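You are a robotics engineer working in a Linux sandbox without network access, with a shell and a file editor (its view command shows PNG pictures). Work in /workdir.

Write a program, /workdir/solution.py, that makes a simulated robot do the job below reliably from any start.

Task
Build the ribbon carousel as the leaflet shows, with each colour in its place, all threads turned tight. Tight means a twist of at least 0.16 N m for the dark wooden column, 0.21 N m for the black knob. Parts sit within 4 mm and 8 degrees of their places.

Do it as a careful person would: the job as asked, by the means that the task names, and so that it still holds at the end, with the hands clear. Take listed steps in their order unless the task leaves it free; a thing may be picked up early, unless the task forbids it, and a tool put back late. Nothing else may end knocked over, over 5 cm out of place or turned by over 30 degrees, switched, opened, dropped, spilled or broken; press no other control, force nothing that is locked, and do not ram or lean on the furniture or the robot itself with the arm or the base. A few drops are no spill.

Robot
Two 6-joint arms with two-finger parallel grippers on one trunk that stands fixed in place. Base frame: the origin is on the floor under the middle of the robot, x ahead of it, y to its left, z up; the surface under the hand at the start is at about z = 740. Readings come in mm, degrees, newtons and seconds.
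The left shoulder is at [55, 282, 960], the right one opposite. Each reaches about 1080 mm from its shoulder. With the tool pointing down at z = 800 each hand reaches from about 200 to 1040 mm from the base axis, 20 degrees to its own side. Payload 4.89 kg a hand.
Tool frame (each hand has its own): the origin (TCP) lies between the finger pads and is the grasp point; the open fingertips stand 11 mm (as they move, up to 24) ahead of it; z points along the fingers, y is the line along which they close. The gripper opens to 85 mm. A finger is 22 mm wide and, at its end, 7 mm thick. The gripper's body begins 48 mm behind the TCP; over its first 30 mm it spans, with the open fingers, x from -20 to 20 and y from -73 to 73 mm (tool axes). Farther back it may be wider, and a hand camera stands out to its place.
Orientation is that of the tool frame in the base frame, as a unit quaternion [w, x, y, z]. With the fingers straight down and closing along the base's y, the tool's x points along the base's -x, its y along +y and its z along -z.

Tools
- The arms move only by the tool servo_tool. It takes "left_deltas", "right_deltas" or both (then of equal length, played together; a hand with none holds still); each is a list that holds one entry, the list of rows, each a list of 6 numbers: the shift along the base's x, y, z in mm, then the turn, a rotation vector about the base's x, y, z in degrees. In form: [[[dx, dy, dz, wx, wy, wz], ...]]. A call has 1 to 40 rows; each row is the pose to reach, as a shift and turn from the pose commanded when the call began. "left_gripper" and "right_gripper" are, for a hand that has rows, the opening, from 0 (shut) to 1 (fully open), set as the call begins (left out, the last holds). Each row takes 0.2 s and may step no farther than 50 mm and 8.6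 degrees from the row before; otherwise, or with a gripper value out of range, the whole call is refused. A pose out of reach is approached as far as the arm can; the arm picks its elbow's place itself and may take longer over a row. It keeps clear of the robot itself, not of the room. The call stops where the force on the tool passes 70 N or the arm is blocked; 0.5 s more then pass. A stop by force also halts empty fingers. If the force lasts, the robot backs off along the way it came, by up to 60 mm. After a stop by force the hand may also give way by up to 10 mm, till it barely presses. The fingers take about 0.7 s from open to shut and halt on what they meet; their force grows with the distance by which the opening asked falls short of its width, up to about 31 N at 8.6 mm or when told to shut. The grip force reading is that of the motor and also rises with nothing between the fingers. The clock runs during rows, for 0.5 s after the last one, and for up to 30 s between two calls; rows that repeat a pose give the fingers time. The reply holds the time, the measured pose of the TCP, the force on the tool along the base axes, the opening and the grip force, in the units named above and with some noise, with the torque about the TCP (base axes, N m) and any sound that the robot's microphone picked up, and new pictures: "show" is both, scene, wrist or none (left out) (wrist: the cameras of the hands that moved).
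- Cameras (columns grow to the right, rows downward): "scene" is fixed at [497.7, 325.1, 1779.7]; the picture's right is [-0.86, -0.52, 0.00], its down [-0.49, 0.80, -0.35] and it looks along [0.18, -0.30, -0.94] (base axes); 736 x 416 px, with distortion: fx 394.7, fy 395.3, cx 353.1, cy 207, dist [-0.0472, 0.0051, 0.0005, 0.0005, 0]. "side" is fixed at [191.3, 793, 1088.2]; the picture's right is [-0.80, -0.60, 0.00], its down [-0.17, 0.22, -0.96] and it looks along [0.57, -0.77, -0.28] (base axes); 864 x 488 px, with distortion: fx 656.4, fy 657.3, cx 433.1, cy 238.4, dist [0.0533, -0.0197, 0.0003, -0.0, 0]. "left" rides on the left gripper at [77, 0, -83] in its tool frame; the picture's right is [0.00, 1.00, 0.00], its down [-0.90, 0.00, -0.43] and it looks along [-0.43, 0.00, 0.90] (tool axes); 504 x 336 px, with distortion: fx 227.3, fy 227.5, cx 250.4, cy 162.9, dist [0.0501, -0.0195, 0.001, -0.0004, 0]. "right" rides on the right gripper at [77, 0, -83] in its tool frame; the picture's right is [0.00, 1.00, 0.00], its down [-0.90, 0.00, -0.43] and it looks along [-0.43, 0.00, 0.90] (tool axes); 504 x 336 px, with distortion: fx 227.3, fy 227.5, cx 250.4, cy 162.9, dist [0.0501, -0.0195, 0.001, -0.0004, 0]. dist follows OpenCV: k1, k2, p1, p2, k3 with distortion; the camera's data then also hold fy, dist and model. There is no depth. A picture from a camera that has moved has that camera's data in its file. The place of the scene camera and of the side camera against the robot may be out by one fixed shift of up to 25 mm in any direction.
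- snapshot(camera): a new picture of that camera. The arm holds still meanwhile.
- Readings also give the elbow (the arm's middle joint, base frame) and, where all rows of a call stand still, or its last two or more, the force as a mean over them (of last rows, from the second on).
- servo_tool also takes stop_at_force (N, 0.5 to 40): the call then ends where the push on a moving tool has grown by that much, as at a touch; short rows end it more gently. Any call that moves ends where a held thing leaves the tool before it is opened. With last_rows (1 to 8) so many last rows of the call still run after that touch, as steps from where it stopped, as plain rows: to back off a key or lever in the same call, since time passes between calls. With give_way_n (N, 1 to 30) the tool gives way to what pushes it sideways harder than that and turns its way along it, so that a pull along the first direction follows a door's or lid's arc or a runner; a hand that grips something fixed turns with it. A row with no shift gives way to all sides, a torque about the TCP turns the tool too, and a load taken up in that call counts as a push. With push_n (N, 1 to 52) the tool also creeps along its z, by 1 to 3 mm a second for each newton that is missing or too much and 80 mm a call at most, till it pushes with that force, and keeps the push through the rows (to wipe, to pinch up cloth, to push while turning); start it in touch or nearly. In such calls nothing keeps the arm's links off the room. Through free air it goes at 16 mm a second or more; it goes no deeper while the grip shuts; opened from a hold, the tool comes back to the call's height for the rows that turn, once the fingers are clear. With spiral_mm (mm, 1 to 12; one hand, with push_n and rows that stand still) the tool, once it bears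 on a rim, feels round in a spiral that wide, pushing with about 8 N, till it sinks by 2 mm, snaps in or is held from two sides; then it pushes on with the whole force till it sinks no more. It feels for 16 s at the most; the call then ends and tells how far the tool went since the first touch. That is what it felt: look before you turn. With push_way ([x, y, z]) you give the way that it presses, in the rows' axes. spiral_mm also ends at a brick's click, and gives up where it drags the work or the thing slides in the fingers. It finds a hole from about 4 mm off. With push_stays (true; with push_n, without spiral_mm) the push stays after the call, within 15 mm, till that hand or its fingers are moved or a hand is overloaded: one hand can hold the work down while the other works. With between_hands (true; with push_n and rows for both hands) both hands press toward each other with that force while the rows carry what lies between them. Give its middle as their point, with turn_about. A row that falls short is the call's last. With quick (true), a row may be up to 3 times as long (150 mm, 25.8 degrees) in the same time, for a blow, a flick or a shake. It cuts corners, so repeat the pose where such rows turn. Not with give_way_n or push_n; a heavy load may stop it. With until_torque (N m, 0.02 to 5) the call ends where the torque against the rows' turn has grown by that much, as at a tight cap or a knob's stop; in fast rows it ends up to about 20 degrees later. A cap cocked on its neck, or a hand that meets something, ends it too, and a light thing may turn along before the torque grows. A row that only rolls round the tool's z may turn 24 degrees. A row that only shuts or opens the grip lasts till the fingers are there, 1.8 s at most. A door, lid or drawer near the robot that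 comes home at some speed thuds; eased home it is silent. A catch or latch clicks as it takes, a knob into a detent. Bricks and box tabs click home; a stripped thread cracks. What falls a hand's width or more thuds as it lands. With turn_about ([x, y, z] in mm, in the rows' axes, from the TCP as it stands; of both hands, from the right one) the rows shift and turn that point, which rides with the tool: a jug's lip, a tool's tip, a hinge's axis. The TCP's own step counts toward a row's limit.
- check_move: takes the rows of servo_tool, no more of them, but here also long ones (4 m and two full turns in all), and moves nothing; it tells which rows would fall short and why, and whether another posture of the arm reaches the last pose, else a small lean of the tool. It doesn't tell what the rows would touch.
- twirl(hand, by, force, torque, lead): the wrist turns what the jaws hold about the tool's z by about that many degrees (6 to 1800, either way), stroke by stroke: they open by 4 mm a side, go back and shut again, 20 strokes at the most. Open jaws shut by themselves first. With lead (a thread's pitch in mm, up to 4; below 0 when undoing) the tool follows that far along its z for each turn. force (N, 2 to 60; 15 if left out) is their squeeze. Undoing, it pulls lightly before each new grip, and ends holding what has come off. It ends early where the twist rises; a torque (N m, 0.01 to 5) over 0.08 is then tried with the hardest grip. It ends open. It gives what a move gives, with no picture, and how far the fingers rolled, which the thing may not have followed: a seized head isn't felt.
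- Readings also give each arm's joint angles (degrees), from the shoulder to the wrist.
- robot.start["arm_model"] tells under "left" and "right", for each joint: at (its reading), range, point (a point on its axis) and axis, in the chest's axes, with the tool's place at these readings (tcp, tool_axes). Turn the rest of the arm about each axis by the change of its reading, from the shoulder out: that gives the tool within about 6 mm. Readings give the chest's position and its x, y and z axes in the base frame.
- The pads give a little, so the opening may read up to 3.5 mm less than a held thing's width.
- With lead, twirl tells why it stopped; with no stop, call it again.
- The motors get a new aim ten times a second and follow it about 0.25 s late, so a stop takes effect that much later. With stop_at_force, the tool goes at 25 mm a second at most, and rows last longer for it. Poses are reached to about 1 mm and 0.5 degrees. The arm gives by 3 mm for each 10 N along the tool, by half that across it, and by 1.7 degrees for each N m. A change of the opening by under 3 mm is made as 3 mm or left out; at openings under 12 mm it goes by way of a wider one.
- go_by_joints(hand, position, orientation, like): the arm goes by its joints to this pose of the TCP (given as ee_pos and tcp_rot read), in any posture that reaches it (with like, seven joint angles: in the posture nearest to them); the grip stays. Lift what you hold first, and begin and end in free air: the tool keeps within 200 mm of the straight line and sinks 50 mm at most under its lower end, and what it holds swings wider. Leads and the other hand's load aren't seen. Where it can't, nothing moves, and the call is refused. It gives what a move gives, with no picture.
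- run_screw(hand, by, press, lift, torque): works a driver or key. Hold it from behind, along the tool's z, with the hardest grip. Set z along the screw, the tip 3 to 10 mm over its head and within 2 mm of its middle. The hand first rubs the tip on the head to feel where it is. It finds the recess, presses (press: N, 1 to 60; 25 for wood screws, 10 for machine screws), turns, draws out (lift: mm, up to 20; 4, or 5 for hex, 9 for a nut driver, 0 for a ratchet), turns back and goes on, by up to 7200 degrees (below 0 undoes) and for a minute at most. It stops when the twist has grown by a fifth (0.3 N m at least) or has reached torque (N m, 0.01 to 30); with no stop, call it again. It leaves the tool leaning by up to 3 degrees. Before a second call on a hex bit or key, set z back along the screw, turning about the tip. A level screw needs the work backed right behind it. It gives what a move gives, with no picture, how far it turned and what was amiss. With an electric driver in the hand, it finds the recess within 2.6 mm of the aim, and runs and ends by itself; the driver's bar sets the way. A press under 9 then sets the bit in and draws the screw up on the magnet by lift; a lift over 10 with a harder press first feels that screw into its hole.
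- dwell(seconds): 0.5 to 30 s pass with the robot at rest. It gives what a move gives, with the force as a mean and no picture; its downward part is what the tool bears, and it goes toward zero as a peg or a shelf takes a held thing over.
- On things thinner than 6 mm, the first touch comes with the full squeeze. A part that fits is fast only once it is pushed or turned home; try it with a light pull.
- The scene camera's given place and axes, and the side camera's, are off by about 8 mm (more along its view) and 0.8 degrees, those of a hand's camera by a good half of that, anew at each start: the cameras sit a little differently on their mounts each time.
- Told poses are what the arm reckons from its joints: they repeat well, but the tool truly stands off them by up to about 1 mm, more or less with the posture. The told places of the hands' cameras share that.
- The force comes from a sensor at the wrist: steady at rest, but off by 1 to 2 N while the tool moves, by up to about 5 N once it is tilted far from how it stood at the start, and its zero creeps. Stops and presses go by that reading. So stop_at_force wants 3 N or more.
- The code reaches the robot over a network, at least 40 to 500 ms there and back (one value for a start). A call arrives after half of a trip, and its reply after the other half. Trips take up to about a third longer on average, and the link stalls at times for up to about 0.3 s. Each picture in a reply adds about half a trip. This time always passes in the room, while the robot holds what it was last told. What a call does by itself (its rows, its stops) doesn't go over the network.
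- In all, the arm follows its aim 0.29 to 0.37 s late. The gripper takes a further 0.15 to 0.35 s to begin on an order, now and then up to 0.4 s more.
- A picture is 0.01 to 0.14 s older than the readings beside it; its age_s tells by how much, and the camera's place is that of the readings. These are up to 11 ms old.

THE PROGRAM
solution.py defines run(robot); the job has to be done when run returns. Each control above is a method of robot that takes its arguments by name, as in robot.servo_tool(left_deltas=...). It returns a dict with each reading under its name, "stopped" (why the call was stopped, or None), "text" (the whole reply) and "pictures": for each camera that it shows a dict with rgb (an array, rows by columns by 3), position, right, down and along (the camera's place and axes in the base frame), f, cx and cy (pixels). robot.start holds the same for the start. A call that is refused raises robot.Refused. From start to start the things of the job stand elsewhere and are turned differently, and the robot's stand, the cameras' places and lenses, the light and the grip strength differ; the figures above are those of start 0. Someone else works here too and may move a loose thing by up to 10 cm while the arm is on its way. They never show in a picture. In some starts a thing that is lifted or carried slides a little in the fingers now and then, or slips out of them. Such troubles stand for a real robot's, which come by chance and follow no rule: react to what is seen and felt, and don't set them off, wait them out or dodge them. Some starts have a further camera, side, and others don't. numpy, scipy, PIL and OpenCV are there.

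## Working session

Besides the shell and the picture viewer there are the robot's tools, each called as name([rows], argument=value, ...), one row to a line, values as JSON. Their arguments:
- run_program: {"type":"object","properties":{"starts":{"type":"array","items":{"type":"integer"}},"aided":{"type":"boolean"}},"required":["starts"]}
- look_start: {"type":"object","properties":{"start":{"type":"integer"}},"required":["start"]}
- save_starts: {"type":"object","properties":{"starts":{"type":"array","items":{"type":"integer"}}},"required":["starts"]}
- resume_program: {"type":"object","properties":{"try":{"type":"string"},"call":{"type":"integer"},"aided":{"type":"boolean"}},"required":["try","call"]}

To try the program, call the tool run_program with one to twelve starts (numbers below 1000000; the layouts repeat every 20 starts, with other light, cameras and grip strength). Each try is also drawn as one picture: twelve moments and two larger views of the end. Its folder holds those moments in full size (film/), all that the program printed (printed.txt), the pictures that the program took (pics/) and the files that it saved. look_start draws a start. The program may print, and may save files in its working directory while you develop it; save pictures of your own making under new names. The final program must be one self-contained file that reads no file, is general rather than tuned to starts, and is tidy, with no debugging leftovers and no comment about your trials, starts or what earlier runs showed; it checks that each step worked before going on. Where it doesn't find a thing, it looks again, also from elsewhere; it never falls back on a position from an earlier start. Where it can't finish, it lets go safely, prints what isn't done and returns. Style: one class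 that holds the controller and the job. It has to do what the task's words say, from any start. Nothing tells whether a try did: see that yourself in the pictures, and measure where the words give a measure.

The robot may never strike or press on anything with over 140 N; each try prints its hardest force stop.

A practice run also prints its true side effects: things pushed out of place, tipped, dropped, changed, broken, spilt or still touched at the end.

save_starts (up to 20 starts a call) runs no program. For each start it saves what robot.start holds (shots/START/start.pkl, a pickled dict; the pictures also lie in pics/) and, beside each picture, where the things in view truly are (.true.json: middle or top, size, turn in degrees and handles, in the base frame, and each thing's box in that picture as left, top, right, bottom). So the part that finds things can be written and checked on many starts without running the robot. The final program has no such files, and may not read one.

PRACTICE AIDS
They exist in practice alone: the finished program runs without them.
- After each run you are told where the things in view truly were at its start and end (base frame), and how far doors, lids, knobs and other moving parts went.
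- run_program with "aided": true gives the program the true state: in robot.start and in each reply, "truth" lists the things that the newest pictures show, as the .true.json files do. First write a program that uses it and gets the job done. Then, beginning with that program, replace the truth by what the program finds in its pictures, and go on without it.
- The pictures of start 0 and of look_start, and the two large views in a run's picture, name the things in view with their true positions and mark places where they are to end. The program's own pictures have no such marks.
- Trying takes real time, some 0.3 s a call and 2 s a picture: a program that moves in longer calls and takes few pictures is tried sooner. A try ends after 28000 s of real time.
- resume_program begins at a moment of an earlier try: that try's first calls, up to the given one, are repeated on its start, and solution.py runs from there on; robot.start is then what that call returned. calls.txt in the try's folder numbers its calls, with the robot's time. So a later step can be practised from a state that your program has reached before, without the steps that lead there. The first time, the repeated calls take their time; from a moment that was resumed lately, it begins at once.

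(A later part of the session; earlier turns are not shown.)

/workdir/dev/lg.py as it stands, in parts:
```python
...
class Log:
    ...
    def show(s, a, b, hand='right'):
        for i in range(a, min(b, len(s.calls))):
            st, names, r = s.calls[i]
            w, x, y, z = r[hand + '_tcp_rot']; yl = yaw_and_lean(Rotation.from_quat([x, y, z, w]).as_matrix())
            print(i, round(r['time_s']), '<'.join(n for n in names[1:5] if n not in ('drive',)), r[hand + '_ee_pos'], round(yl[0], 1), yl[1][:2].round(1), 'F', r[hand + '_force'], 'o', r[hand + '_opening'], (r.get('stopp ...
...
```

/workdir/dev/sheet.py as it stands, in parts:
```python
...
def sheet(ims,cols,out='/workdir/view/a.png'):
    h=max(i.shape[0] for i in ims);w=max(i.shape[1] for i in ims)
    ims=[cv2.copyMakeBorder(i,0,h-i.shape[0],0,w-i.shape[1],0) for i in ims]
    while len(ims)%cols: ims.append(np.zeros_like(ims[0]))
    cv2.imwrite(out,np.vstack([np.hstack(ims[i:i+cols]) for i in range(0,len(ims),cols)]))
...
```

run_program(starts=[100,101,102,103,104,105,106,107,108,109,110,111], aided=true)

```text
start 100: the program ran to its end; ended at 413 s after 233 calls; force stops 0; side effects: none; picture: runs/016_start100/film.png
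truly, at the start (base frame, mm): carousel foot middle [711.0, 71.0, 758.0], turned -91.0 degrees; wooden spindle middle [579.0, -282.0, 807.0], turned -100.0 degrees; wooden spindle middle [653.0, -294.0, 807.0], turned -100.0 degrees; wooden spindle middle [727.0, -307.0, 807.0], turned -100.0 degrees; purple ribbon spool middle [637.0, 382.0, 767.0], turned -96.0 degrees; yellow ribbon spool middle [665.0, 467.0, 765.0], turned -40.0 degrees; red ribbon spool middle [705.0, 283.0, 761.0], turned -90.0 degrees; teal ribbon spool middle [529.0, 375.0, 758.0], turned -135.0 degrees; pink ribbon spool middle [780.0, 290.0, 756.0], turned -53.0 degrees; blue ribbon spool middle [742.0, 451.0, 761.0], turned -8.0 degrees; orange ribbon spool middle [810.0, 365.0, 760.0], turned -90.0 degrees; green ribbon spool middle [586.0, 232.0, 755.0], turned -35.0 degrees; three-armed cover middle [806.0, -193.0, 760.0], turned -100.0 degrees; dark wooden column middle [652.0, -213.0, 808.0], turned -100.0 degrees; black knob middle [578.0, -398.0, 752.0], turned 91.0 degrees; ribbon spool board middle [705.0, 365.0, 743.0], turned -90.0 degrees
truly, at the end (base frame, mm): carousel foot middle [711.0, 72.0, 758.0], turned -91.0 degrees; wooden spindle middle [579.0, -282.0, 807.0], turned -100.0 degrees; wooden spindle middle [898.0, 132.0, 745.0], turned 176.0 degrees; wooden spindle middle [727.0, -307.0, 807.0], turned -100.0 degrees; purple ribbon spool middle [637.0, 382.0, 767.0], turned -96.0 degrees; yellow ribbon spool middle [665.0, 467.0, 765.0], turned -40.0 degrees; red ribbon spool middle [705.0, 283.0, 761.0], turned -90.0 degrees; teal ribbon spool middle [529.0, 375.0, 758.0], turned -135.0 degrees; pink ribbon spool middle [780.0, 290.0, 756.0], turned -53.0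 degrees; blue ribbon spool middle [742.0, 451.0, 761.0], turned -8.0 degrees; orange ribbon spool middle [810.0, 365.0, 760.0], turned -90.0 degrees; green ribbon spool middle [586.0, 232.0, 755.0], turned -35.0 degrees; three-armed cover middle [806.0, -193.0, 760.0], turned -100.0 degrees; dark wooden column middle [711.0, 72.0, 823.0], turned -101.0 degrees; black knob middle [578.0, -398.0, 752.0], turned 91.0 degrees; closet door middle [577.0, -666.0, 1056.0], slid to 880.0 (shut 0.0, open 880.0)
truly, parts that move: closet door slides from 0 (shut) to 880 (open) mm: 880 at the start, 880 to 880 on the way, 880 at the end
Trouble: the back spindle left the fingers.
Trouble: the back spindle does not sit in its place.
Trouble: the back spindle is out of reach.
Trouble: the back spindle is out of reach.
Trouble: the back spindle is out of reach.
Trouble: the back spindle is out of reach.
Trouble: the back spindle is out of reach.
Trouble: the back spindle is out of reach.
Not done: back spindle, left spindle, right spindle, blue spool, red spool, purple spool, orange spool, teal spool, yellow spool, green spool, pink spool, cover, black knob.

start 101: the program ran to its end; ended at 1152 s after 819 calls; force stops 0; side effects: none; picture: runs/016_start101/film.png
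truly, at the start (base frame, mm): carousel foot middle [702.0, -10.0, 758.0], turned -135.0 degrees; wooden spindle middle [592.0, -378.0, 807.0], turned -91.0 degrees; wooden spindle middle [667.0, -379.0, 807.0], turned -91.0 degrees; wooden spindle middle [741.0, -381.0, 807.0], turned -91.0 degrees; purple ribbon spool middle [533.0, 214.0, 766.0], turned 129.0 degrees; yellow ribbon spool middle [658.0, 328.0, 765.0], turned -1.0 degrees; red ribbon spool middle [707.0, 237.0, 761.0], turned -92.0 degrees; teal ribbon spool middle [576.0, 400.0, 760.0], turned -120.0 degrees; pink ribbon spool middle [657.0, 401.0, 756.0], turned -106.0 degrees; blue ribbon spool middle [734.0, 349.0, 761.0], turned 148.0 degrees; orange ribbon spool middle [788.0, 246.0, 760.0], turned -113.0 degrees; green ribbon spool middle [638.0, 240.0, 756.0], turned 163.0 degrees; three-armed cover middle [803.0, -257.0, 760.0], turned -91.0 degrees; dark wooden column middle [653.0, -299.0, 808.0], turned -91.0 degrees; black knob middle [564.0, -194.0, 758.0], turned -178.0 degrees; ribbon spool board middle [710.0, 319.0, 743.0], turned -92.0 degrees
truly, at the end (base frame, mm): carousel foot middle [702.0, -10.0, 758.0], turned -135.0 degrees; wooden spindle middle [592.0, -377.0, 807.0], turned -91.0 degrees; wooden spindle middle [652.0, -259.0, 751.0], turned -90.0 degrees; wooden spindle middle [742.0, -380.0, 807.0], turned -91.0 degrees; purple ribbon spool middle [533.0, 214.0, 766.0], turned 129.0 degrees; yellow ribbon spool middle [658.0, 328.0, 765.0], turned -1.0 degrees; red ribbon spool middle [707.0, 237.0, 761.0], turned -92.0 degrees; teal ribbon spool middle [576.0, 400.0, 760.0], turned -120.0 degrees; pink ribbon spool middle [657.0, 401.0, 756.0], turned -106.0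 degrees; blue ribbon spool middle [734.0, 349.0, 761.0], turned 148.0 degrees; orange ribbon spool middle [788.0, 246.0, 760.0], turned -113.0 degrees; green ribbon spool middle [638.0, 240.0, 756.0], turned 163.0 degrees; three-armed cover middle [803.0, -257.0, 760.0], turned -91.0 degrees; dark wooden column middle [702.0, -10.0, 823.0], turned -87.0 degrees; black knob middle [564.0, -194.0, 758.0], turned -178.0 degrees; closet door middle [577.0, -716.0, 1056.0], slid to 880.0 (shut 0.0, open 880.0)
truly, parts that move: closet door slides from 0 (shut) to 880 (open) mm: 880 at the start, 880 to 880 on the way, 880 at the end
Trouble: the back spindle left the fingers.
Trouble: the back spindle would not stand up.
Trouble: the back spindle would not stand up.
Trouble: the back spindle would not stand up.
Trouble: the back spindle would not stand up.
Trouble: the back spindle would not stand up.
Trouble: the back spindle would not stand up.
Trouble: the back spindle would not stand up.
Not done: back spindle, left spindle, right spindle, blue spool, red spool, purple spool, orange spool, teal spool, yellow spool, green spool, pink spool, cover, black knob.

start 102: the program ran to its end; ended at 1000 s after 519 calls; force stops 2, the hardest at 138 N; side effects: none; picture: runs/016_start102/film.png
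truly, at the start (base frame, mm): carousel foot middle [663.0, -1.0, 758.0], turned 87.0 degrees; wooden spindle middle [542.0, -350.0, 807.0], turned -94.0 degrees; wooden spindle middle [617.0, -355.0, 807.0], turned -94.0 degrees; wooden spindle middle [692.0, -361.0, 807.0], turned -94.0 degrees; purple ribbon spool middle [564.0, 313.0, 767.0], turned 28.0 degrees; yellow ribbon spool middle [738.0, 278.0, 765.0], turned 75.0 degrees; red ribbon spool middle [644.0, 297.0, 761.0], turned -28.0 degrees; teal ribbon spool middle [481.0, 412.0, 758.0], turned 117.0 degrees; pink ribbon spool middle [629.0, 462.0, 756.0], turned -80.0 degrees; blue ribbon spool middle [655.0, 365.0, 761.0], turned -90.0 degrees; orange ribbon spool middle [760.0, 365.0, 760.0], turned -90.0 degrees; green ribbon spool middle [539.0, 235.0, 755.0], turned -177.0 degrees; three-armed cover middle [759.0, -240.0, 760.0], turned -94.0 degrees; dark wooden column middle [608.0, -274.0, 808.0], turned -94.0 degrees; black knob middle [655.0, -284.0, 758.0], turned 142.0 degrees; ribbon spool board middle [655.0, 365.0, 743.0], turned -90.0 degrees
truly, at the end (base frame, mm): carousel foot middle [663.0, -1.0, 758.0], turned 87.0 degrees; wooden spindle middle [687.0, -49.0, 821.0], turned -114.0 degrees; wooden spindle middle [609.0, 2.0, 821.0], turned -98.0 degrees; wooden spindle middle [695.0, -26.0, 781.0], turned -174.0 degrees; purple ribbon spool middle [564.0, 313.0, 767.0], turned 28.0 degrees; yellow ribbon spool middle [738.0, 278.0, 765.0], turned 75.0 degrees; red ribbon spool middle [644.0, 297.0, 761.0], turned -28.0 degrees; teal ribbon spool middle [481.0, 412.0, 758.0], turned 117.0 degrees; pink ribbon spool middle [629.0, 462.0, 756.0], turned -80.0 degrees; blue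 ribbon spool middle [655.0, 365.0, 761.0], turned -90.0 degrees; orange ribbon spool middle [760.0, 365.0, 760.0], turned -90.0 degrees; green ribbon spool middle [539.0, 235.0, 755.0], turned -177.0 degrees; three-armed cover middle [759.0, -240.0, 760.0], turned -94.0 degrees; dark wooden column middle [663.0, -1.0, 823.0], turned -95.0 degrees; black knob middle [655.0, -284.0, 758.0], turned 142.0 degrees; closet door middle [527.0, -666.0, 1056.0], slid to 880.0 (shut 0.0, open 880.0)
truly, parts that move: closet door slides from 0 (shut) to 880 (open) mm: 880 at the start, 880 to 880 on the way, 880 at the end
Trouble: the back spindle left the fingers.
Trouble: the right hand did not get where it should.
Trouble: the back spindle has moved.
Trouble: the right hand did not get where it should.
Trouble: the back spindle is nowhere to be seen.
Trouble: the back spindle is nowhere to be seen.
Trouble: the right spindle is nowhere to be seen.
Trouble: the right spindle is nowhere to be seen.
Trouble: the right spindle is nowhere to be seen.
Trouble: the right spindle is nowhere to be seen.
Trouble: the right spindle is nowhere to be seen.
Trouble: the right spindle is nowhere to be seen.
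Trouble: the right spindle is nowhere to be seen.
Trouble: the right spindle is nowhere to be seen.
Not done: right spindle, blue spool, red spool, purple spool, orange spool, teal spool, yellow spool, green spool, pink spool, cover, black knob.

start 103: the program ran to its end; ended at 1393 s after 694 calls; force stops 0; side effects: none; picture: runs/016_start103/film.png
truly, at the start (base frame, mm): carousel foot middle [602.0, 80.0, 758.0], turned -32.0 degrees; wooden spindle middle [535.0, -355.0, 807.0], turned -90.0 degrees; wooden spindle middle [610.0, -355.0, 807.0], turned -90.0 degrees; wooden spindle middle [685.0, -355.0, 807.0], turned -90.0 degrees; purple ribbon spool middle [550.0, 364.0, 767.0], turned -89.0 degrees; yellow ribbon spool middle [692.0, 431.0, 765.0], turned 88.0 degrees; red ribbon spool middle [754.0, 301.0, 761.0], turned -74.0 degrees; teal ribbon spool middle [548.0, 446.0, 760.0], turned -89.0 degrees; pink ribbon spool middle [625.0, 468.0, 756.0], turned 90.0 degrees; blue ribbon spool middle [671.0, 321.0, 761.0], turned 151.0 degrees; orange ribbon spool middle [763.0, 381.0, 760.0], turned 180.0 degrees; green ribbon spool middle [538.0, 266.0, 756.0], turned 62.0 degrees; three-armed cover middle [744.0, -230.0, 760.0], turned -90.0 degrees; dark wooden column middle [595.0, -275.0, 808.0], turned -90.0 degrees; black knob middle [539.0, -127.0, 755.0], turned -165.0 degrees; carousel parts board middle [655.0, -265.0, 751.0], turned -90.0 degrees
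truly, at the end (base frame, mm): carousel foot middle [602.0, 81.0, 758.0], turned -33.0 degrees; wooden spindle middle [548.0, 85.0, 821.0], turned -92.0 degrees; wooden spindle middle [625.0, 33.0, 821.0], turned -99.0 degrees; wooden spindle middle [632.0, 126.0, 821.0], turned -78.0 degrees; purple ribbon spool middle [632.0, 126.0, 797.0], turned -77.0 degrees; yellow ribbon spool middle [632.0, 127.0, 837.0], turned 73.0 degrees; red ribbon spool middle [548.0, 85.0, 791.0], turned 40.0 degrees; teal ribbon spool middle [548.0, 85.0, 820.0], turned -92.0 degrees; pink ribbon spool middle [547.0, 85.0, 844.0], turned 86.0 degrees; blue ribbon spool middle [626.0, 33.0, 791.0], turned 118.0 degrees; orange ribbon spool middle [625.0, 33.0, 820.0], turned 161.0 degrees; green ribbon spool middle [625.0, 32.0, 844.0], turned 44.0 degrees; three-armed cover middle [607.0, 69.0, 869.0], turned -156.0 degrees; dark wooden column middle [602.0, 81.0, 823.0], turned -93.0 degrees; black knob middle [602.0, 81.0, 886.0], turned 179.0 degrees; closet door middle [527.0, -666.0, 1056.0], slid to 880.0 (shut 0.0, open 880.0)
truly, parts that move: closet door slides from 0 (shut) to 880 (open) mm: 880 at the start, 880 to 880 on the way, 880 at the end
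Trouble: the dark wooden column left the fingers.
Trouble: the right spindle would not go into its place.
Trouble: the red spool left the fingers.
Trouble: the yellow spool left the fingers.
Trouble: the cover left the fingers.
The carousel is built.

start 104: the program ran to its end; ended at 1225 s after 694 calls; force stops 0; side effects: none; picture: runs/016_start104/film.png
truly, at the start (base frame, mm): carousel foot middle [651.0, 14.0, 758.0], turned 34.0 degrees; wooden spindle middle [587.0, -342.0, 807.0], turned -91.0 degrees; wooden spindle middle [662.0, -343.0, 807.0], turned -91.0 degrees; wooden spindle middle [737.0, -344.0, 807.0], turned -91.0 degrees; purple ribbon spool middle [623.0, 272.0, 767.0], turned -22.0 degrees; yellow ribbon spool middle [807.0, 422.0, 765.0], turned -13.0 degrees; red ribbon spool middle [701.0, 289.0, 761.0], turned -88.0 degrees; teal ribbon spool middle [574.0, 481.0, 760.0], turned 72.0 degrees; pink ribbon spool middle [657.0, 462.0, 756.0], turned 137.0 degrees; blue ribbon spool middle [698.0, 371.0, 761.0], turned -88.0 degrees; orange ribbon spool middle [769.0, 349.0, 760.0], turned -179.0 degrees; green ribbon spool middle [529.0, 312.0, 755.0], turned 98.0 degrees; three-armed cover middle [798.0, -220.0, 760.0], turned -91.0 degrees; dark wooden column middle [649.0, -262.0, 808.0], turned -91.0 degrees; black knob middle [798.0, -321.0, 758.0], turned 129.0 degrees; ribbon spool board middle [698.0, 371.0, 743.0], turned -88.0 degrees
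truly, at the end (base frame, mm): carousel foot middle [651.0, 15.0, 758.0], turned 34.0 degrees; wooden spindle middle [705.0, 18.0, 821.0], turned -87.0 degrees; wooden spindle middle [622.0, 60.0, 821.0], turned -103.0 degrees; wooden spindle middle [627.0, -34.0, 821.0], turned -72.0 degrees; purple ribbon spool middle [622.0, 59.0, 797.0], turned -31.0 degrees; yellow ribbon spool middle [622.0, 59.0, 837.0], turned -25.0 degrees; red ribbon spool middle [627.0, -34.0, 791.0], turned -53.0 degrees; teal ribbon spool middle [628.0, -34.0, 820.0], turned 107.0 degrees; pink ribbon spool middle [628.0, -34.0, 844.0], turned 138.0 degrees; blue ribbon spool middle [705.0, 18.0, 791.0], turned -84.0 degrees; orange ribbon spool middle [706.0, 18.0, 820.0], turned -119.0 degrees; green ribbon spool middle [706.0, 18.0, 844.0], turned 102.0 degrees; three-armed cover middle [666.0, 15.0, 869.0], turned -87.0 degrees; dark wooden column middle [651.0, 15.0, 823.0], turned -90.0 degrees; black knob middle [651.0, 15.0, 886.0], turned 125.0 degrees; closet door middle [577.0, -666.0, 1056.0], slid to 880.0 (shut 0.0, open 880.0)
truly, parts that move: closet door slides from 0 (shut) to 880 (open) mm: 880 at the start, 880 to 880 on the way, 880 at the end
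Trouble: the dark wooden column left the fingers.
Trouble: the orange spool left the fingers.
Trouble: the pink spool left the fingers.
Trouble: the cover left the fingers.
The carousel is built.

start 105: the program ran to its end; ended at 433 s after 247 calls; force stops 0; side effects: none; picture: runs/016_start105/film.png
truly, at the start (base frame, mm): carousel foot middle [651.0, 91.0, 758.0], turned -59.0 degrees; wooden spindle middle [539.0, -307.0, 807.0], turned -84.0 degrees; wooden spindle middle [613.0, -299.0, 807.0], turned -84.0 degrees; wooden spindle middle [688.0, -291.0, 807.0], turned -84.0 degrees; purple ribbon spool middle [533.0, 350.0, 767.0], turned 94.0 degrees; yellow ribbon spool middle [766.0, 500.0, 765.0], turned -84.0 degrees; red ribbon spool middle [679.0, 325.0, 761.0], turned -84.0 degrees; teal ribbon spool middle [500.0, 493.0, 760.0], turned -173.0 degrees; pink ribbon spool middle [628.0, 429.0, 756.0], turned -83.0 degrees; blue ribbon spool middle [707.0, 420.0, 761.0], turned 106.0 degrees; orange ribbon spool middle [747.0, 356.0, 760.0], turned 104.0 degrees; green ribbon spool middle [609.0, 322.0, 756.0], turned 142.0 degrees; three-armed cover middle [734.0, -161.0, 760.0], turned -84.0 degrees; dark wooden column middle [590.0, -221.0, 808.0], turned -84.0 degrees; black knob middle [529.0, -226.0, 758.0], turned 147.0 degrees; carousel parts board middle [649.0, -205.0, 751.0], turned -84.0 degrees
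truly, at the end (base frame, mm): carousel foot middle [650.0, 91.0, 758.0], turned -60.0 degrees; wooden spindle middle [532.0, -298.0, 807.0], turned -84.0 degrees; wooden spindle middle [607.0, -290.0, 807.0], turned -84.0 degrees; wooden spindle middle [532.0, -67.0, 749.0], turned -158.0 degrees; purple ribbon spool middle [533.0, 350.0, 767.0], turned 94.0 degrees; yellow ribbon spool middle [766.0, 500.0, 765.0], turned -84.0 degrees; red ribbon spool middle [679.0, 325.0, 761.0], turned -84.0 degrees; teal ribbon spool middle [500.0, 493.0, 760.0], turned -173.0 degrees; pink ribbon spool middle [628.0, 429.0, 756.0], turned -83.0 degrees; blue ribbon spool middle [707.0, 420.0, 761.0], turned 106.0 degrees; orange ribbon spool middle [747.0, 356.0, 760.0], turned 104.0 degrees; green ribbon spool middle [609.0, 322.0, 756.0], turned 142.0 degrees; three-armed cover middle [726.0, -151.0, 760.0], turned -84.0 degrees; dark wooden column middle [650.0, 91.0, 823.0], turned -78.0 degrees; black knob middle [521.0, -218.0, 758.0], turned 148.0 degrees; closet door middle [527.0, -616.0, 1056.0], slid to 880.0 (shut 0.0, open 880.0)
truly, parts that move: closet door slides from 0 (shut) to 880 (open) mm: 880 at the start, 880 to 880 on the way, 880 at the end
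Trouble: the back spindle left the fingers.
Trouble: the fingers did not get round the back spindle.
Trouble: the fingers did not get round the back spindle.
Trouble: the fingers did not get round the back spindle.
Trouble: the fingers did not get round the back spindle.
Trouble: the fingers did not get round the back spindle.
Trouble: the fingers did not get round the back spindle.
Trouble: the fingers did not get round the back spindle.
Not done: back spindle, left spindle, right spindle, blue spool, red spool, purple spool, orange spool, teal spool, yellow spool, green spool, pink spool, cover, black knob.

start 106: the program ran to its end; ended at 460 s after 265 calls; force stops 0; side effects: none; picture: runs/016_start106/film.png
truly, at the start (base frame, mm): carousel foot middle [791.0, -35.0, 758.0], turned -1.0 degrees; wooden spindle middle [622.0, -423.0, 807.0], turned -101.0 degrees; wooden spindle middle [695.0, -437.0, 807.0], turned -101.0 degrees; wooden spindle middle [769.0, -452.0, 807.0], turned -101.0 degrees; purple ribbon spool middle [926.0, 334.0, 766.0], turned -82.0 degrees; yellow ribbon spool middle [831.0, 325.0, 765.0], turned 14.0 degrees; red ribbon spool middle [711.0, 203.0, 761.0], turned 87.0 degrees; teal ribbon spool middle [683.0, 397.0, 759.0], turned 180.0 degrees; pink ribbon spool middle [755.0, 347.0, 756.0], turned -90.0 degrees; blue ribbon spool middle [755.0, 265.0, 761.0], turned -90.0 degrees; orange ribbon spool middle [840.0, 243.0, 760.0], turned 54.0 degrees; green ribbon spool middle [592.0, 136.0, 755.0], turned 70.0 degrees; three-armed cover middle [851.0, -341.0, 760.0], turned -101.0 degrees; dark wooden column middle [696.0, -356.0, 808.0], turned -101.0 degrees; black knob middle [717.0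, -231.0, 758.0], turned 177.0 degrees; carousel parts board middle [757.0, -358.0, 751.0], turned -101.0 degrees
truly, at the end (base frame, mm): carousel foot middle [791.0, -35.0, 758.0], turned -1.0 degrees; wooden spindle middle [837.0, -63.0, 821.0], turned -102.0 degrees; wooden spindle middle [791.0, 19.0, 821.0], turned -102.0 degrees; wooden spindle middle [744.0, -62.0, 821.0], turned -102.0 degrees; purple ribbon spool middle [926.0, 334.0, 766.0], turned -82.0 degrees; yellow ribbon spool middle [831.0, 325.0, 765.0], turned 14.0 degrees; red ribbon spool middle [711.0, 203.0, 761.0], turned 87.0 degrees; teal ribbon spool middle [683.0, 397.0, 759.0], turned 180.0 degrees; pink ribbon spool middle [755.0, 347.0, 756.0], turned -90.0 degrees; blue ribbon spool middle [920.0, -10.0, 755.0], turned -71.0 degrees; orange ribbon spool middle [840.0, 243.0, 760.0], turned 54.0 degrees; green ribbon spool middle [592.0, 136.0, 755.0], turned 70.0 degrees; three-armed cover middle [851.0, -341.0, 760.0], turned -101.0 degrees; dark wooden column middle [791.0, -35.0, 823.0], turned -95.0 degrees; black knob middle [717.0, -231.0, 758.0], turned 177.0 degrees; carousel parts board middle [757.0, -358.0, 751.0], turned -101.0 degrees
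Trouble: the dark wooden column left the fingers.
Trouble: the blue spool left the fingers.
Trouble: the blue spool is out of reach.
Trouble: the blue spool is out of reach.
Trouble: the blue spool is out of reach.
Trouble: the blue spool is out of reach.
Trouble: the blue spool is out of reach.
Trouble: the blue spool is out of reach.
Trouble: the blue spool is out of reach.
Not done: blue spool, red spool, purple spool, orange spool, teal spool, yellow spool, green spool, pink spool, cover, black knob.

start 107: the program ran to its end; ended at 1168 s after 710 calls; force stops 0; side effects: none; picture: runs/016_start107/film.png
truly, at the start (base frame, mm): carousel foot middle [712.0, -48.0, 758.0], turned 22.0 degrees; wooden spindle middle [534.0, -406.0, 807.0], turned -88.0 degrees; wooden spindle middle [609.0, -403.0, 807.0], turned -88.0 degrees; wooden spindle middle [684.0, -400.0, 807.0], turned -88.0 degrees; purple ribbon spool middle [570.0, 307.0, 767.0], turned -21.0 degrees; yellow ribbon spool middle [755.0, 408.0, 765.0], turned -86.0 degrees; red ribbon spool middle [684.0, 244.0, 761.0], turned 154.0 degrees; teal ribbon spool middle [477.0, 380.0, 758.0], turned 75.0 degrees; pink ribbon spool middle [662.0, 414.0, 756.0], turned -132.0 degrees; blue ribbon spool middle [662.0, 337.0, 761.0], turned -91.0 degrees; orange ribbon spool middle [766.0, 268.0, 760.0], turned 11.0 degrees; green ribbon spool middle [586.0, 205.0, 756.0], turned -106.0 degrees; three-armed cover middle [738.0, -273.0, 760.0], turned -88.0 degrees; dark wooden column middle [591.0, -324.0, 808.0], turned -88.0 degrees; black knob middle [464.0, -451.0, 756.0], turned -59.0 degrees; ribbon spool board middle [655.0, 320.0, 743.0], turned -86.0 degrees
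truly, at the end (base frame, mm): carousel foot middle [711.0, -49.0, 758.0], turned 22.0 degrees; wooden spindle middle [678.0, -91.0, 821.0], turned -80.0 degrees; wooden spindle middle [765.0, -57.0, 821.0], turned -81.0 degrees; wooden spindle middle [692.0, 2.0, 821.0], turned -65.0 degrees; purple ribbon spool middle [691.0, 1.0, 797.0], turned -41.0 degrees; yellow ribbon spool middle [692.0, 1.0, 837.0], turned -43.0 degrees; red ribbon spool middle [677.0, -91.0, 791.0], turned -179.0 degrees; teal ribbon spool middle [678.0, -91.0, 820.0], turned 97.0 degrees; pink ribbon spool middle [678.0, -91.0, 844.0], turned -125.0 degrees; blue ribbon spool middle [765.0, -57.0, 791.0], turned -5.0 degrees; orange ribbon spool middle [764.0, -57.0, 820.0], turned 19.0 degrees; green ribbon spool middle [765.0, -57.0, 844.0], turned -98.0 degrees; three-armed cover middle [725.0, -52.0, 869.0], turned -101.0 degrees; dark wooden column middle [711.0, -49.0, 823.0], turned -73.0 degrees; black knob middle [711.0, -49.0, 886.0], turned 63.0 degrees; closet door middle [527.0, -716.0, 1056.0], slid to 880.0 (shut 0.0, open 880.0)
truly, parts that move: closet door slides from 0 (shut) to 880 (open) mm: 880 at the start, 880 to 880 on the way, 880 at the end
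Trouble: the dark wooden column left the fingers.
Trouble: the blue spool has moved.
Trouble: the red spool left the fingers.
Trouble: the yellow spool left the fingers.
Trouble: the black knob left the fingers.
The carousel is built.

start 108: the program ran to its end; ended at 760 s after 382 calls; force stops 0; side effects: none; picture: runs/016_start108/film.png
truly, at the start (base frame, mm): carousel foot middle [776.0, 83.0, 758.0], turned -93.0 degrees; wooden spindle middle [639.0, -288.0, 807.0], turned -92.0 degrees; wooden spindle middle [714.0, -290.0, 807.0], turned -92.0 degrees; wooden spindle middle [789.0, -293.0, 807.0], turned -92.0 degrees; purple ribbon spool middle [647.0, 374.0, 767.0], turned 59.0 degrees; yellow ribbon spool middle [840.0, 505.0, 765.0], turned -97.0 degrees; red ribbon spool middle [739.0, 327.0, 761.0], turned -98.0 degrees; teal ribbon spool middle [656.0, 474.0, 760.0], turned -79.0 degrees; pink ribbon spool middle [735.0, 508.0, 756.0], turned -61.0 degrees; blue ribbon spool middle [746.0, 413.0, 761.0], turned -88.0 degrees; orange ribbon spool middle [828.0, 389.0, 760.0], turned -24.0 degrees; green ribbon spool middle [651.0, 278.0, 755.0], turned -122.0 degrees; three-armed cover middle [851.0, -169.0, 760.0], turned -92.0 degrees; dark wooden column middle [701.0, -210.0, 808.0], turned -92.0 degrees; black knob middle [853.0, -302.0, 758.0], turned 26.0 degrees; carousel parts board middle [762.0, -202.0, 751.0], turned -92.0 degrees
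truly, at the end (base frame, mm): carousel foot middle [777.0, 83.0, 758.0], turned -93.0 degrees; wooden spindle middle [973.0, 266.0, 745.0], turned 59.0 degrees; wooden spindle middle [714.0, -290.0, 807.0], turned -92.0 degrees; wooden spindle middle [950.0, 260.0, 745.0], turned 61.0 degrees; purple ribbon spool middle [647.0, 374.0, 767.0], turned 59.0 degrees; yellow ribbon spool middle [840.0, 505.0, 765.0], turned -97.0 degrees; red ribbon spool middle [739.0, 327.0, 761.0], turned -98.0 degrees; teal ribbon spool middle [656.0, 474.0, 760.0], turned -79.0 degrees; pink ribbon spool middle [735.0, 508.0, 756.0], turned -61.0 degrees; blue ribbon spool middle [746.0, 413.0, 761.0], turned -88.0 degrees; orange ribbon spool middle [828.0, 389.0, 760.0], turned -24.0 degrees; green ribbon spool middle [651.0, 278.0, 755.0], turned -122.0 degrees; three-armed cover middle [851.0, -169.0, 760.0], turned -92.0 degrees; dark wooden column middle [777.0, 83.0, 823.0], turned -91.0 degrees; black knob middle [853.0, -302.0, 758.0], turned 26.0 degrees; closet door middle [627.0, -616.0, 1056.0], slid to 880.0 (shut 0.0, open 880.0)
truly, parts that move: closet door slides from 0 (shut) to 880 (open) mm: 880 at the start, 880 to 880 on the way, 880 at the end
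Trouble: the back spindle does not sit in its place.
Trouble: the back spindle could not be made out.
Trouble: the back spindle could not be made out.
Trouble: the back spindle could not be made out.
Trouble: the back spindle does not sit in its place.
Trouble: the back spindle could not be made out.
Trouble: the back spindle could not be made out.
Trouble: the back spindle could not be made out.
Not done: back spindle, left spindle, right spindle, blue spool, red spool, purple spool, orange spool, teal spool, yellow spool, green spool, pink spool, cover, black knob.

start 109: the program ran to its end; ended at 1241 s after 678 calls; force stops 0; side effects: none; picture: runs/016_start109/film.png
truly, at the start (base frame, mm): carousel foot middle [553.0, 93.0, 758.0], turned 16.0 degrees; wooden spindle middle [506.0, -314.0, 807.0], turned -78.0 degrees; wooden spindle middle [579.0, -299.0, 807.0], turned -78.0 degrees; wooden spindle middle [653.0, -283.0, 807.0], turned -78.0 degrees; purple ribbon spool middle [463.0, 492.0, 767.0], turned -105.0 degrees; yellow ribbon spool middle [710.0, 521.0, 765.0], turned -94.0 degrees; red ribbon spool middle [605.0, 333.0, 761.0], turned -90.0 degrees; teal ribbon spool middle [430.0, 416.0, 758.0], turned 164.0 degrees; pink ribbon spool middle [710.0, 326.0, 756.0], turned -3.0 degrees; blue ribbon spool middle [605.0, 415.0, 761.0], turned -90.0 degrees; orange ribbon spool middle [706.0, 452.0, 760.0], turned -176.0 degrees; green ribbon spool middle [461.0, 326.0, 756.0], turned 83.0 degrees; three-armed cover middle [684.0, -149.0, 760.0], turned -78.0 degrees; dark wooden column middle [548.0, -224.0, 808.0], turned -78.0 degrees; black knob middle [475.0, -244.0, 758.0], turned 155.0 degrees; carousel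 parts board middle [605.0, -201.0, 751.0], turned -78.0 degrees
truly, at the end (base frame, mm): carousel foot middle [552.0, 93.0, 758.0], turned 17.0 degrees; wooden spindle middle [577.0, 80.0, 821.0], turned -80.0 degrees; wooden spindle middle [515.0, 53.0, 821.0], turned -77.0 degrees; wooden spindle middle [537.0, 144.0, 821.0], turned -62.0 degrees; purple ribbon spool middle [463.0, 492.0, 767.0], turned -105.0 degrees; yellow ribbon spool middle [710.0, 521.0, 765.0], turned -94.0 degrees; red ribbon spool middle [605.0, 333.0, 761.0], turned -90.0 degrees; teal ribbon spool middle [430.0, 416.0, 758.0], turned 164.0 degrees; pink ribbon spool middle [710.0, 326.0, 756.0], turned -3.0 degrees; blue ribbon spool middle [605.0, 415.0, 761.0], turned -90.0 degrees; orange ribbon spool middle [706.0, 452.0, 760.0], turned -176.0 degrees; green ribbon spool middle [461.0, 326.0, 756.0], turned 83.0 degrees; three-armed cover middle [684.0, -148.0, 760.0], turned -78.0 degrees; dark wooden column middle [552.0, 93.0, 823.0], turned -69.0 degrees; black knob middle [475.0, -244.0, 758.0], turned 155.0 degrees; closet door middle [477.0, -616.0, 1056.0], slid to 880.0 (shut 0.0, open 880.0)
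truly, parts that move: closet door slides from 0 (shut) to 880 (open) mm: 880 at the start, 880 to 880 on the way, 880 at the end
Trouble: the right spindle left the fingers.
Trouble: the right spindle could not be made out.
Trouble: the right spindle could not be made out.
Trouble: the right spindle could not be made out.
Trouble: the right spindle could not be made out.
Trouble: the right spindle could not be made out.
Trouble: the right spindle could not be made out.
Trouble: the right spindle could not be made out.
Not done: right spindle, blue spool, red spool, purple spool, orange spool, teal spool, yellow spool, green spool, pink spool, cover, black knob.

start 110: the program ran to its end; ended at 756 s after 409 calls; force stops 0; side effects: none; picture: runs/016_start110/film.png
truly, at the start (base frame, mm): carousel foot middle [733.0, -63.0, 758.0], turned 16.0 degrees; wooden spindle middle [535.0, -405.0, 807.0], turned -90.0 degrees; wooden spindle middle [610.0, -405.0, 807.0], turned -90.0 degrees; wooden spindle middle [685.0, -405.0, 807.0], turned -90.0 degrees; purple ribbon spool middle [717.0, 452.0, 765.0], turned -96.0 degrees; yellow ribbon spool middle [761.0, 238.0, 765.0], turned 84.0 degrees; red ribbon spool middle [655.0, 233.0, 761.0], turned -90.0 degrees; teal ribbon spool middle [493.0, 362.0, 760.0], turned 172.0 degrees; pink ribbon spool middle [636.0, 403.0, 756.0], turned -117.0 degrees; blue ribbon spool middle [618.0, 315.0, 761.0], turned -11.0 degrees; orange ribbon spool middle [722.0, 317.0, 760.0], turned 22.0 degrees; green ribbon spool middle [505.0, 193.0, 756.0], turned 123.0 degrees; three-armed cover middle [744.0, -280.0, 760.0], turned -90.0 degrees; dark wooden column middle [595.0, -325.0, 808.0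], turned -90.0 degrees; black knob middle [623.0, -247.0, 758.0], turned 97.0 degrees; ribbon spool board middle [655.0, 315.0, 743.0], turned -90.0 degrees
truly, at the end (base frame, mm): carousel foot middle [733.0, -64.0, 758.0], turned 16.0 degrees; wooden spindle middle [695.0, -103.0, 821.0], turned -89.0 degrees; wooden spindle middle [757.0, -82.0, 765.0], turned -28.0 degrees; wooden spindle middle [718.0, -12.0, 821.0], turned -74.0 degrees; purple ribbon spool middle [717.0, 452.0, 765.0], turned -96.0 degrees; yellow ribbon spool middle [761.0, 238.0, 765.0], turned 84.0 degrees; red ribbon spool middle [655.0, 233.0, 761.0], turned -90.0 degrees; teal ribbon spool middle [493.0, 362.0, 760.0], turned 172.0 degrees; pink ribbon spool middle [636.0, 403.0, 756.0], turned -117.0 degrees; blue ribbon spool middle [618.0, 315.0, 761.0], turned -11.0 degrees; orange ribbon spool middle [722.0, 317.0, 760.0], turned 22.0 degrees; green ribbon spool middle [505.0, 193.0, 756.0], turned 123.0 degrees; three-armed cover middle [744.0, -280.0, 760.0], turned -90.0 degrees; dark wooden column middle [733.0, -64.0, 823.0], turned -83.0 degrees; black knob middle [623.0, -247.0, 758.0], turned 97.0 degrees; closet door middle [527.0, -716.0, 1056.0], slid to 880.0 (shut 0.0, open 880.0)
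truly, parts that move: closet door slides from 0 (shut) to 880 (open) mm: 880 at the start, 880 to 880 on the way, 880 at the end
Trouble: the right spindle left the fingers.
Trouble: the right spindle is nowhere to be seen.
Trouble: the right spindle is nowhere to be seen.
Trouble: the right spindle is nowhere to be seen.
Trouble: the right spindle is nowhere to be seen.
Trouble: the right spindle is nowhere to be seen.
Trouble: the right spindle is nowhere to be seen.
Trouble: the right spindle is nowhere to be seen.
Not done: right spindle, blue spool, red spool, purple spool, orange spool, teal spool, yellow spool, green spool, pink spool, cover, black knob.

start 111: the program ran to its end; ended at 838 s after 477 calls; force stops 0; side effects: none; picture: runs/016_start111/film.png
truly, at the start (base frame, mm): carousel foot middle [678.0, 82.0, 758.0], turned -110.0 degrees; wooden spindle middle [585.0, -305.0, 807.0], turned -90.0 degrees; wooden spindle middle [660.0, -305.0, 807.0], turned -90.0 degrees; wooden spindle middle [735.0, -305.0, 807.0], turned -90.0 degrees; purple ribbon spool middle [565.0, 328.0, 767.0], turned -39.0 degrees; yellow ribbon spool middle [745.0, 511.0, 765.0], turned 28.0 degrees; red ribbon spool middle [664.0, 335.0, 761.0], turned -168.0 degrees; teal ribbon spool middle [572.0, 531.0, 760.0], turned 7.0 degrees; pink ribbon spool middle [803.0, 345.0, 756.0], turned 52.0 degrees; blue ribbon spool middle [716.0, 418.0, 761.0], turned -141.0 degrees; orange ribbon spool middle [788.0, 433.0, 760.0], turned 179.0 degrees; green ribbon spool middle [654.0, 532.0, 756.0], turned 31.0 degrees; three-armed cover middle [794.0, -180.0, 760.0], turned -90.0 degrees; dark wooden column middle [645.0, -225.0, 808.0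], turned -90.0 degrees; black knob middle [576.0, -64.0, 755.0], turned -167.0 degrees; ribbon spool board middle [701.0, 418.0, 743.0], turned -92.0 degrees
truly, at the end (base frame, mm): carousel foot middle [678.0, 82.0, 758.0], turned -110.0 degrees; wooden spindle middle [636.0, 48.0, 821.0], turned -96.0 degrees; wooden spindle middle [669.0, 135.0, 821.0], turned -63.0 degrees; wooden spindle middle [729.0, 63.0, 821.0], turned -96.0 degrees; purple ribbon spool middle [730.0, 63.0, 797.0], turned -52.0 degrees; yellow ribbon spool middle [729.0, 62.0, 837.0], turned 22.0 degrees; red ribbon spool middle [670.0, 135.0, 791.0], turned 161.0 degrees; teal ribbon spool middle [670.0, 135.0, 820.0], turned -43.0 degrees; pink ribbon spool middle [803.0, 345.0, 756.0], turned 52.0 degrees; blue ribbon spool middle [637.0, 48.0, 791.0], turned -123.0 degrees; orange ribbon spool middle [637.0, 48.0, 820.0], turned 174.0 degrees; green ribbon spool middle [922.0, 153.0, 764.0], turned 174.0 degrees; three-armed cover middle [794.0, -180.0, 760.0], turned -90.0 degrees; dark wooden column middle [678.0, 82.0, 823.0], turned -94.0 degrees; black knob middle [576.0, -64.0, 755.0], turned -167.0 degrees; closet door middle [577.0, -616.0, 1056.0], slid to 880.0 (shut 0.0, open 880.0)
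truly, parts that move: closet door slides from 0 (shut) to 880 (open) mm: 880 at the start, 880 to 880 on the way, 880 at the end
Trouble: the dark wooden column left the fingers.
Trouble: the orange spool left the fingers.
Trouble: the green spool left the fingers.
Trouble: the green spool is out of reach.
Trouble: the green spool is out of reach.
Trouble: the green spool is out of reach.
Trouble: the green spool is out of reach.
Trouble: the green spool is out of reach.
Trouble: the green spool is out of reach.
Trouble: the green spool is out of reach.
Not done: green spool, pink spool, cover, black knob.
```

```bash
cd /workdir/dev; cut -c1-170 ../runs/016_start108/events.txt | sed -n '17,40p'; echo; cut -c1-170 ../runs/016_start102/events.txt | sed -n '18,45p'
```

```text
 317 c150 back spindle: lower True  off [ 0.1  -0.13 -1.97] tilt 0.2 yaw -2.87
 329 c159 back spindle: confirm False [-0.17 -0.1  -0.04] tilt 0.02 (np.float64(0.18), 52) foot [np.float64(0.96), np.float64(0.96), np.float64(0.96)] [776.63  83.44] -2.
 329 c159 back spindle: confirm False [-0.2  -0.05 -0.01] tilt 0.01 (np.float64(0.18), 55) foot [np.float64(0.96), np.float64(0.96), np.float64(0.96)] [776.63  83.44] -2.
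 329 c159 back spindle: confirm False [ 0.02 -0.05 -0.29] tilt 0.01 (np.float64(0.2), 56) foot [np.float64(0.96), np.float64(0.96), np.float64(0.96)] [776.63  83.44] -2.9
 329 c159 back spindle: TROUBLE the back spindle does not sit in its place
 329 c159 back spindle: begin
 339 c165 back spindle: confirm False [ 0.23  0.09 -0.  ] tilt 0.02 (np.float64(0.18), 52) foot [np.float64(0.95), np.float64(0.96), np.float64(0.96)] [776.49  83.55] -3.
 339 c165 back spindle: confirm False [ 0.11 -0.07 -0.08] tilt 0.01 (np.float64(0.17), 55) foot [np.float64(0.95), np.float64(0.96), np.float64(0.96)] [776.49  83.55] -3.
 339 c165 back spindle: confirm False [ 0.    0.   -0.06] tilt 0.0 (np.float64(0.18), 56) foot [np.float64(0.95), np.float64(0.96), np.float64(0.96)] [776.49  83.55] -3.0
 416 c205 back spindle: TROUBLE the back spindle could not be made out
 416 c205 back spindle: begin
 477 c235 back spindle: TROUBLE the back spindle could not be made out
 477 c235 back spindle: begin
 509 c252 back spindle: TROUBLE the back spindle could not be made out
 509 c252 back spindle: begin
 548 c273 back spindle: take yaw/lean 0.0 [ -0. -24.   0.] pitch 24.0 open 26 at [ 789.13 -292.72  743.14] tilt 0.0
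 572 c287 back spindle: load moved [-4.67 -0.08  1.63] [ 0.01 -6.75 -0.  ] 0.61 view 95
 587 c291 back spindle: load moved [0. 0. 0.] [0. 0. 0.] 0.32 view 96
 587 c291 back spindle: lower True spiral off [-5.81  0.43 -3.94] tilt 0.73 yaw -3.47
 600 c300 back spindle: confirm False [-0.12  0.74 -0.07] tilt 0.03 (np.float64(0.18), 51) foot [np.float64(0.95), np.float64(0.96), np.float64(0.96)] [776.57  83.61] -3.
 600 c300 back spindle: confirm False [-0.07 -0.32  0.12] tilt 0.01 (np.float64(0.17), 55) foot [np.float64(0.95), np.float64(0.96), np.float64(0.96)] [776.57  83.61] -3.
 600 c300 back spindle: confirm False [-0.01  0.03  0.11] tilt 0.01 (np.float64(0.15), 56) foot [np.float64(0.95), np.float64(0.96), np.float64(0.96)] [776.57  83.61] -3.
 600 c300 back spindle: TROUBLE the back spindle does not sit in its place
 600 c300 back spindle: begin

 281 c145 back spindle: begin
 289 c149 back spindle: take yaw/lean 0.0 [0. 0. 0.] pitch 0.0 open 26 at [ 692.02 -359.99  746.23] tilt 0.0
 305 c159 back spindle: DROP 0.54 [ 692.03 -167.43  891.72] foot [662.85  -0.99]
 307 c160 back spindle: NOTE heard thud
 308 c161 back spindle: TROUBLE the back spindle left the fingers
 308 c161 back spindle: begin
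 319 c169 back spindle: take yaw/lean -87.66 [-1.88 -0.08  0.  ] pitch 90.0 open 26 at [693.7   33.17 754.36] tilt 88.11
 325 c171 back spindle: TROUBLE the right hand did not get where it should
 325 c171 back spindle: begin
 334 c176 back spindle: take yaw/lean -87.76 [-2.3  -0.09  0.  ] pitch 90.0 open 26 at [694.13  33.52 752.49] tilt 87.7
 340 c179 back spindle: TROUBLE the back spindle has moved
 340 c179 back spindle: begin
 349 c184 back spindle: take yaw/lean -87.73 [-0.55 -0.02  0.  ] pitch 90.0 open 26 at [693.02  35.56 756.08] tilt 89.45
 355 c186 back spindle: TROUBLE the right hand did not get where it should
 355 c186 back spindle: begin
 414 c216 back spindle: TROUBLE the back spindle is nowhere to be seen
 414 c216 back spindle: begin
 466 c242 back spindle: TROUBLE the back spindle is nowhere to be seen
 466 c242 back spindle: begin
 502 c259 back spindle: take yaw/lean -0.0 [ 0. -0.  0.] pitch 0.0 open 26 at [ 617.1  -354.82  745.84] tilt 0.0
 533 c276 back spindle: lower True  off [0.16 0.36 0.06] tilt 0.21 yaw -2.86
 540 c281 back spindle: confirm True [-0.5  -0.33  1.74] tilt 0.09 (np.float64(0.8), 38) foot [np.float64(0.88)] [662.95  -0.84] 177.1
 540 c281 left spindle: begin
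 546 c285 left spindle: take yaw/lean -0.0 [ 0. -0.  0.] pitch 0.0 open 26 at [ 542.25 -349.63  745.79] tilt 0.0
 576 c302 left spindle: lower True  off [0.07 0.05 0.22] tilt 0.36 yaw -17.72
 583 c307 left spindle: confirm True [ 0.12  0.13 -1.43] tilt 0.1 (np.float64(0.67), 37) foot [np.float64(0.93)] [662.58  -0.76] 177.01
 583 c307 right spindle: begin
 637 c336 right spindle: TROUBLE the right spindle is nowhere to be seen
```

```bash
cd /workdir/dev; cut -c1-170 ../runs/016_start108/events.txt | sed -n '12,17p'; python - <<'E'
from lg import *
L = Log('016_start108'); L.show(132, 153)
vs = [i for i, e in enumerate(L.views) if 130 < e['call'] < 156]; print([(i, L.views[i]['call'], L.views[i]['v']['fr']) for i in vs])
for i in vs: print(i, [(t['centre'], t.get('tilt')) for t in L.views[i]['truth'] if 'spindle' in t['name']])
sheet([cv2.resize(L.views[i]['v']['rgb'][:, :, ::-1], None, fx=0.8, fy=0.8) for i in vs[:6]], 3)
E
```

```text
 271 c124 dark wooden column: twist -5.27 0.25 Fz 4.3
 279 c129 dark wooden column: confirm True [-0.21 -0.32  1.24] tilt 0.03 (np.float64(0.85), 74) foot [np.float64(0.97)] [776.65  83.38] -2.79
 279 c129 back spindle: begin
 286 c133 back spindle: take yaw/lean -0.0 [  0. -24.   0.] pitch 24.0 open 26 at [ 639.29 -288.04  745.76] tilt 0.0
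 310 c147 back spindle: load moved [-10.2   -0.09   6.08] [  0.02 -14.86  -0.02] 0.54 view 33
 317 c150 back spindle: lower True  off [ 0.1  -0.13 -1.97] tilt 0.2 yaw -2.87
132 285 go<travel<look_from<look_down [672.3, -232.0, 947.5] -0.2 [-0.2  0.1] F [-0.1, -1.1, -0.1] o 84.7 
133 286 stay<look<look_from<look_down [672.3, -232.5, 947.6] -0.2 [-0.1  0.1] F [0.0, -1.2, -0.4] o 84.7 
134 289 go<travel<take<fetch [614.6, -288.0, 929.2] -0.0 [  0. -24.] F [0.8, 0.6, 0.6] o 25.8 
135 290 go<travel<take<fetch [614.8, -287.9, 904.8] -0.0 [  0. -24.] F [0.8, -0.1, 0.0] o 25.8 
136 291 stay<look<take<fetch [614.7, -287.9, 904.7] -0.0 [  0.  -23.9] F [0.7, 0.0, 0.2] o 25.8 
137 292 go<reach<take<fetch [614.7, -287.9, 904.6] -0.0 [  0.  -23.9] F [0.6, -0.4, -0.2] o 25.8 
138 295 feel<take<fetch<mount [634.6, -287.9, 860.8] -0.0 [  0.  -23.9] F [0.9, 0.9, 0.6] o 25.8 
139 296 stay<look<take<fetch [634.5, -287.9, 860.9] -0.0 [  0.  -23.9] F [0.9, 0.8, 0.6] o 25.8 
140 298 stay<close_on<take<fetch [634.5, -287.9, 860.9] -0.0 [  0.  -23.9] F [0.7, 0.8, 0.8] o 9.9 
141 300 go<take<fetch<mount [634.2, -288.0, 891.2] -0.0 [  0.  -23.9] F [0.3, 0.1, -1.3] o 9.9 
142 301 go<travel<look_from<look_down [634.4, -287.9, 1016.9] -0.0 [  0.  -23.8] F [1.1, -0.4, -0.5] o 9.9 
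143 304 go<travel<look_from<look_down [780.3, 65.6, 1012.9] -2.8 [ 3.5 -5.1] F [0.4, -0.6, -0.6] o 9.9 
144 305 stay<look<look_from<look_down [780.3, 65.7, 1013.3] -2.8 [ 3.5 -5.1] F [0.8, -1.0, -0.5] o 9.9 
145 307 go<travel<insert<mount [825.8, 80.8, 1018.1] -2.9 [ -1.3 -23.8] F [0.3, -0.1, 0.5] o 9.9 
146 308 go<travel<insert<mount [825.1, 80.5, 899.6] -2.9 [ -1.3 -23.9] F [1.2, 0.4, 0.9] o 9.9 
147 310 stay<look<insert<mount [825.0, 80.3, 899.3] -2.9 [ -1.3 -23.8] F [1.1, -0.3, 0.7] o 9.9 
148 311 go<reach<lower<insert [828.5, 81.5, 899.5] -2.9 [-0.8 -8.8] F [0.8, -0.2, -0.2] o 9.9 
149 315 feel<down_to<lower<insert [828.7, 81.1, 886.4] -2.9 [-0.8 -8.8] F [0.0, -0.1, 0.4] o 9.9 
150 317 feel<down_to<lower<insert [828.9, 81.3, 877.2] -2.9 [-0.8 -8.8] F [-0.3, -0.3, -0.2] o 9.9 
151 318 stay<back_out<insert<mount [828.9, 81.3, 877.2] -2.9 [-0.8 -8.8] F [-0.2, -0.4, -0.2] o 21.1 
152 320 go<back_out<insert<mount [823.3, 82.2, 916.3] -2.9 [-0.8 -8.8] F [-0.1, 0.1, -0.4] o 21.1 
[(28, 131, 'locate'), (29, 133, 'locate'), (30, 136, 'take'), (31, 139, 'take'), (32, 144, 'look_at_foot'), (33, 147, 'insert'), (34, 155, 'confirm')]
28 [([639.0, -288.0, 807.0], 0), ([714.0, -290.0, 807.0], 0), ([789.0, -293.0, 807.0], 0)]
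29 [([639.0, -288.0, 807.0], 0), ([714.0, -290.0, 807.0], 0), ([789.0, -293.0, 807.0], 0)]
30 [([639.0, -288.0, 807.0], 0), ([714.0, -290.0, 807.0], 0), ([789.0, -293.0, 807.0], 0)]
31 [([639.0, -288.0, 807.0], 0), ([714.0, -290.0, 807.0], 0), ([789.0, -293.0, 807.0], 0)]
32 [([768.0, 70.0, 961.0], 19), ([714.0, -290.0, 807.0], 0), ([789.0, -293.0, 807.0], 0)]
33 [([830.0, 80.0, 846.0], 0), ([714.0, -290.0, 807.0], 0), ([789.0, -293.0, 807.0], 0)]
34 [([967.0, 255.0, 745.0], 90), ([714.0, -290.0, 807.0], 0), ([789.0, -293.0, 807.0], 0)]
```

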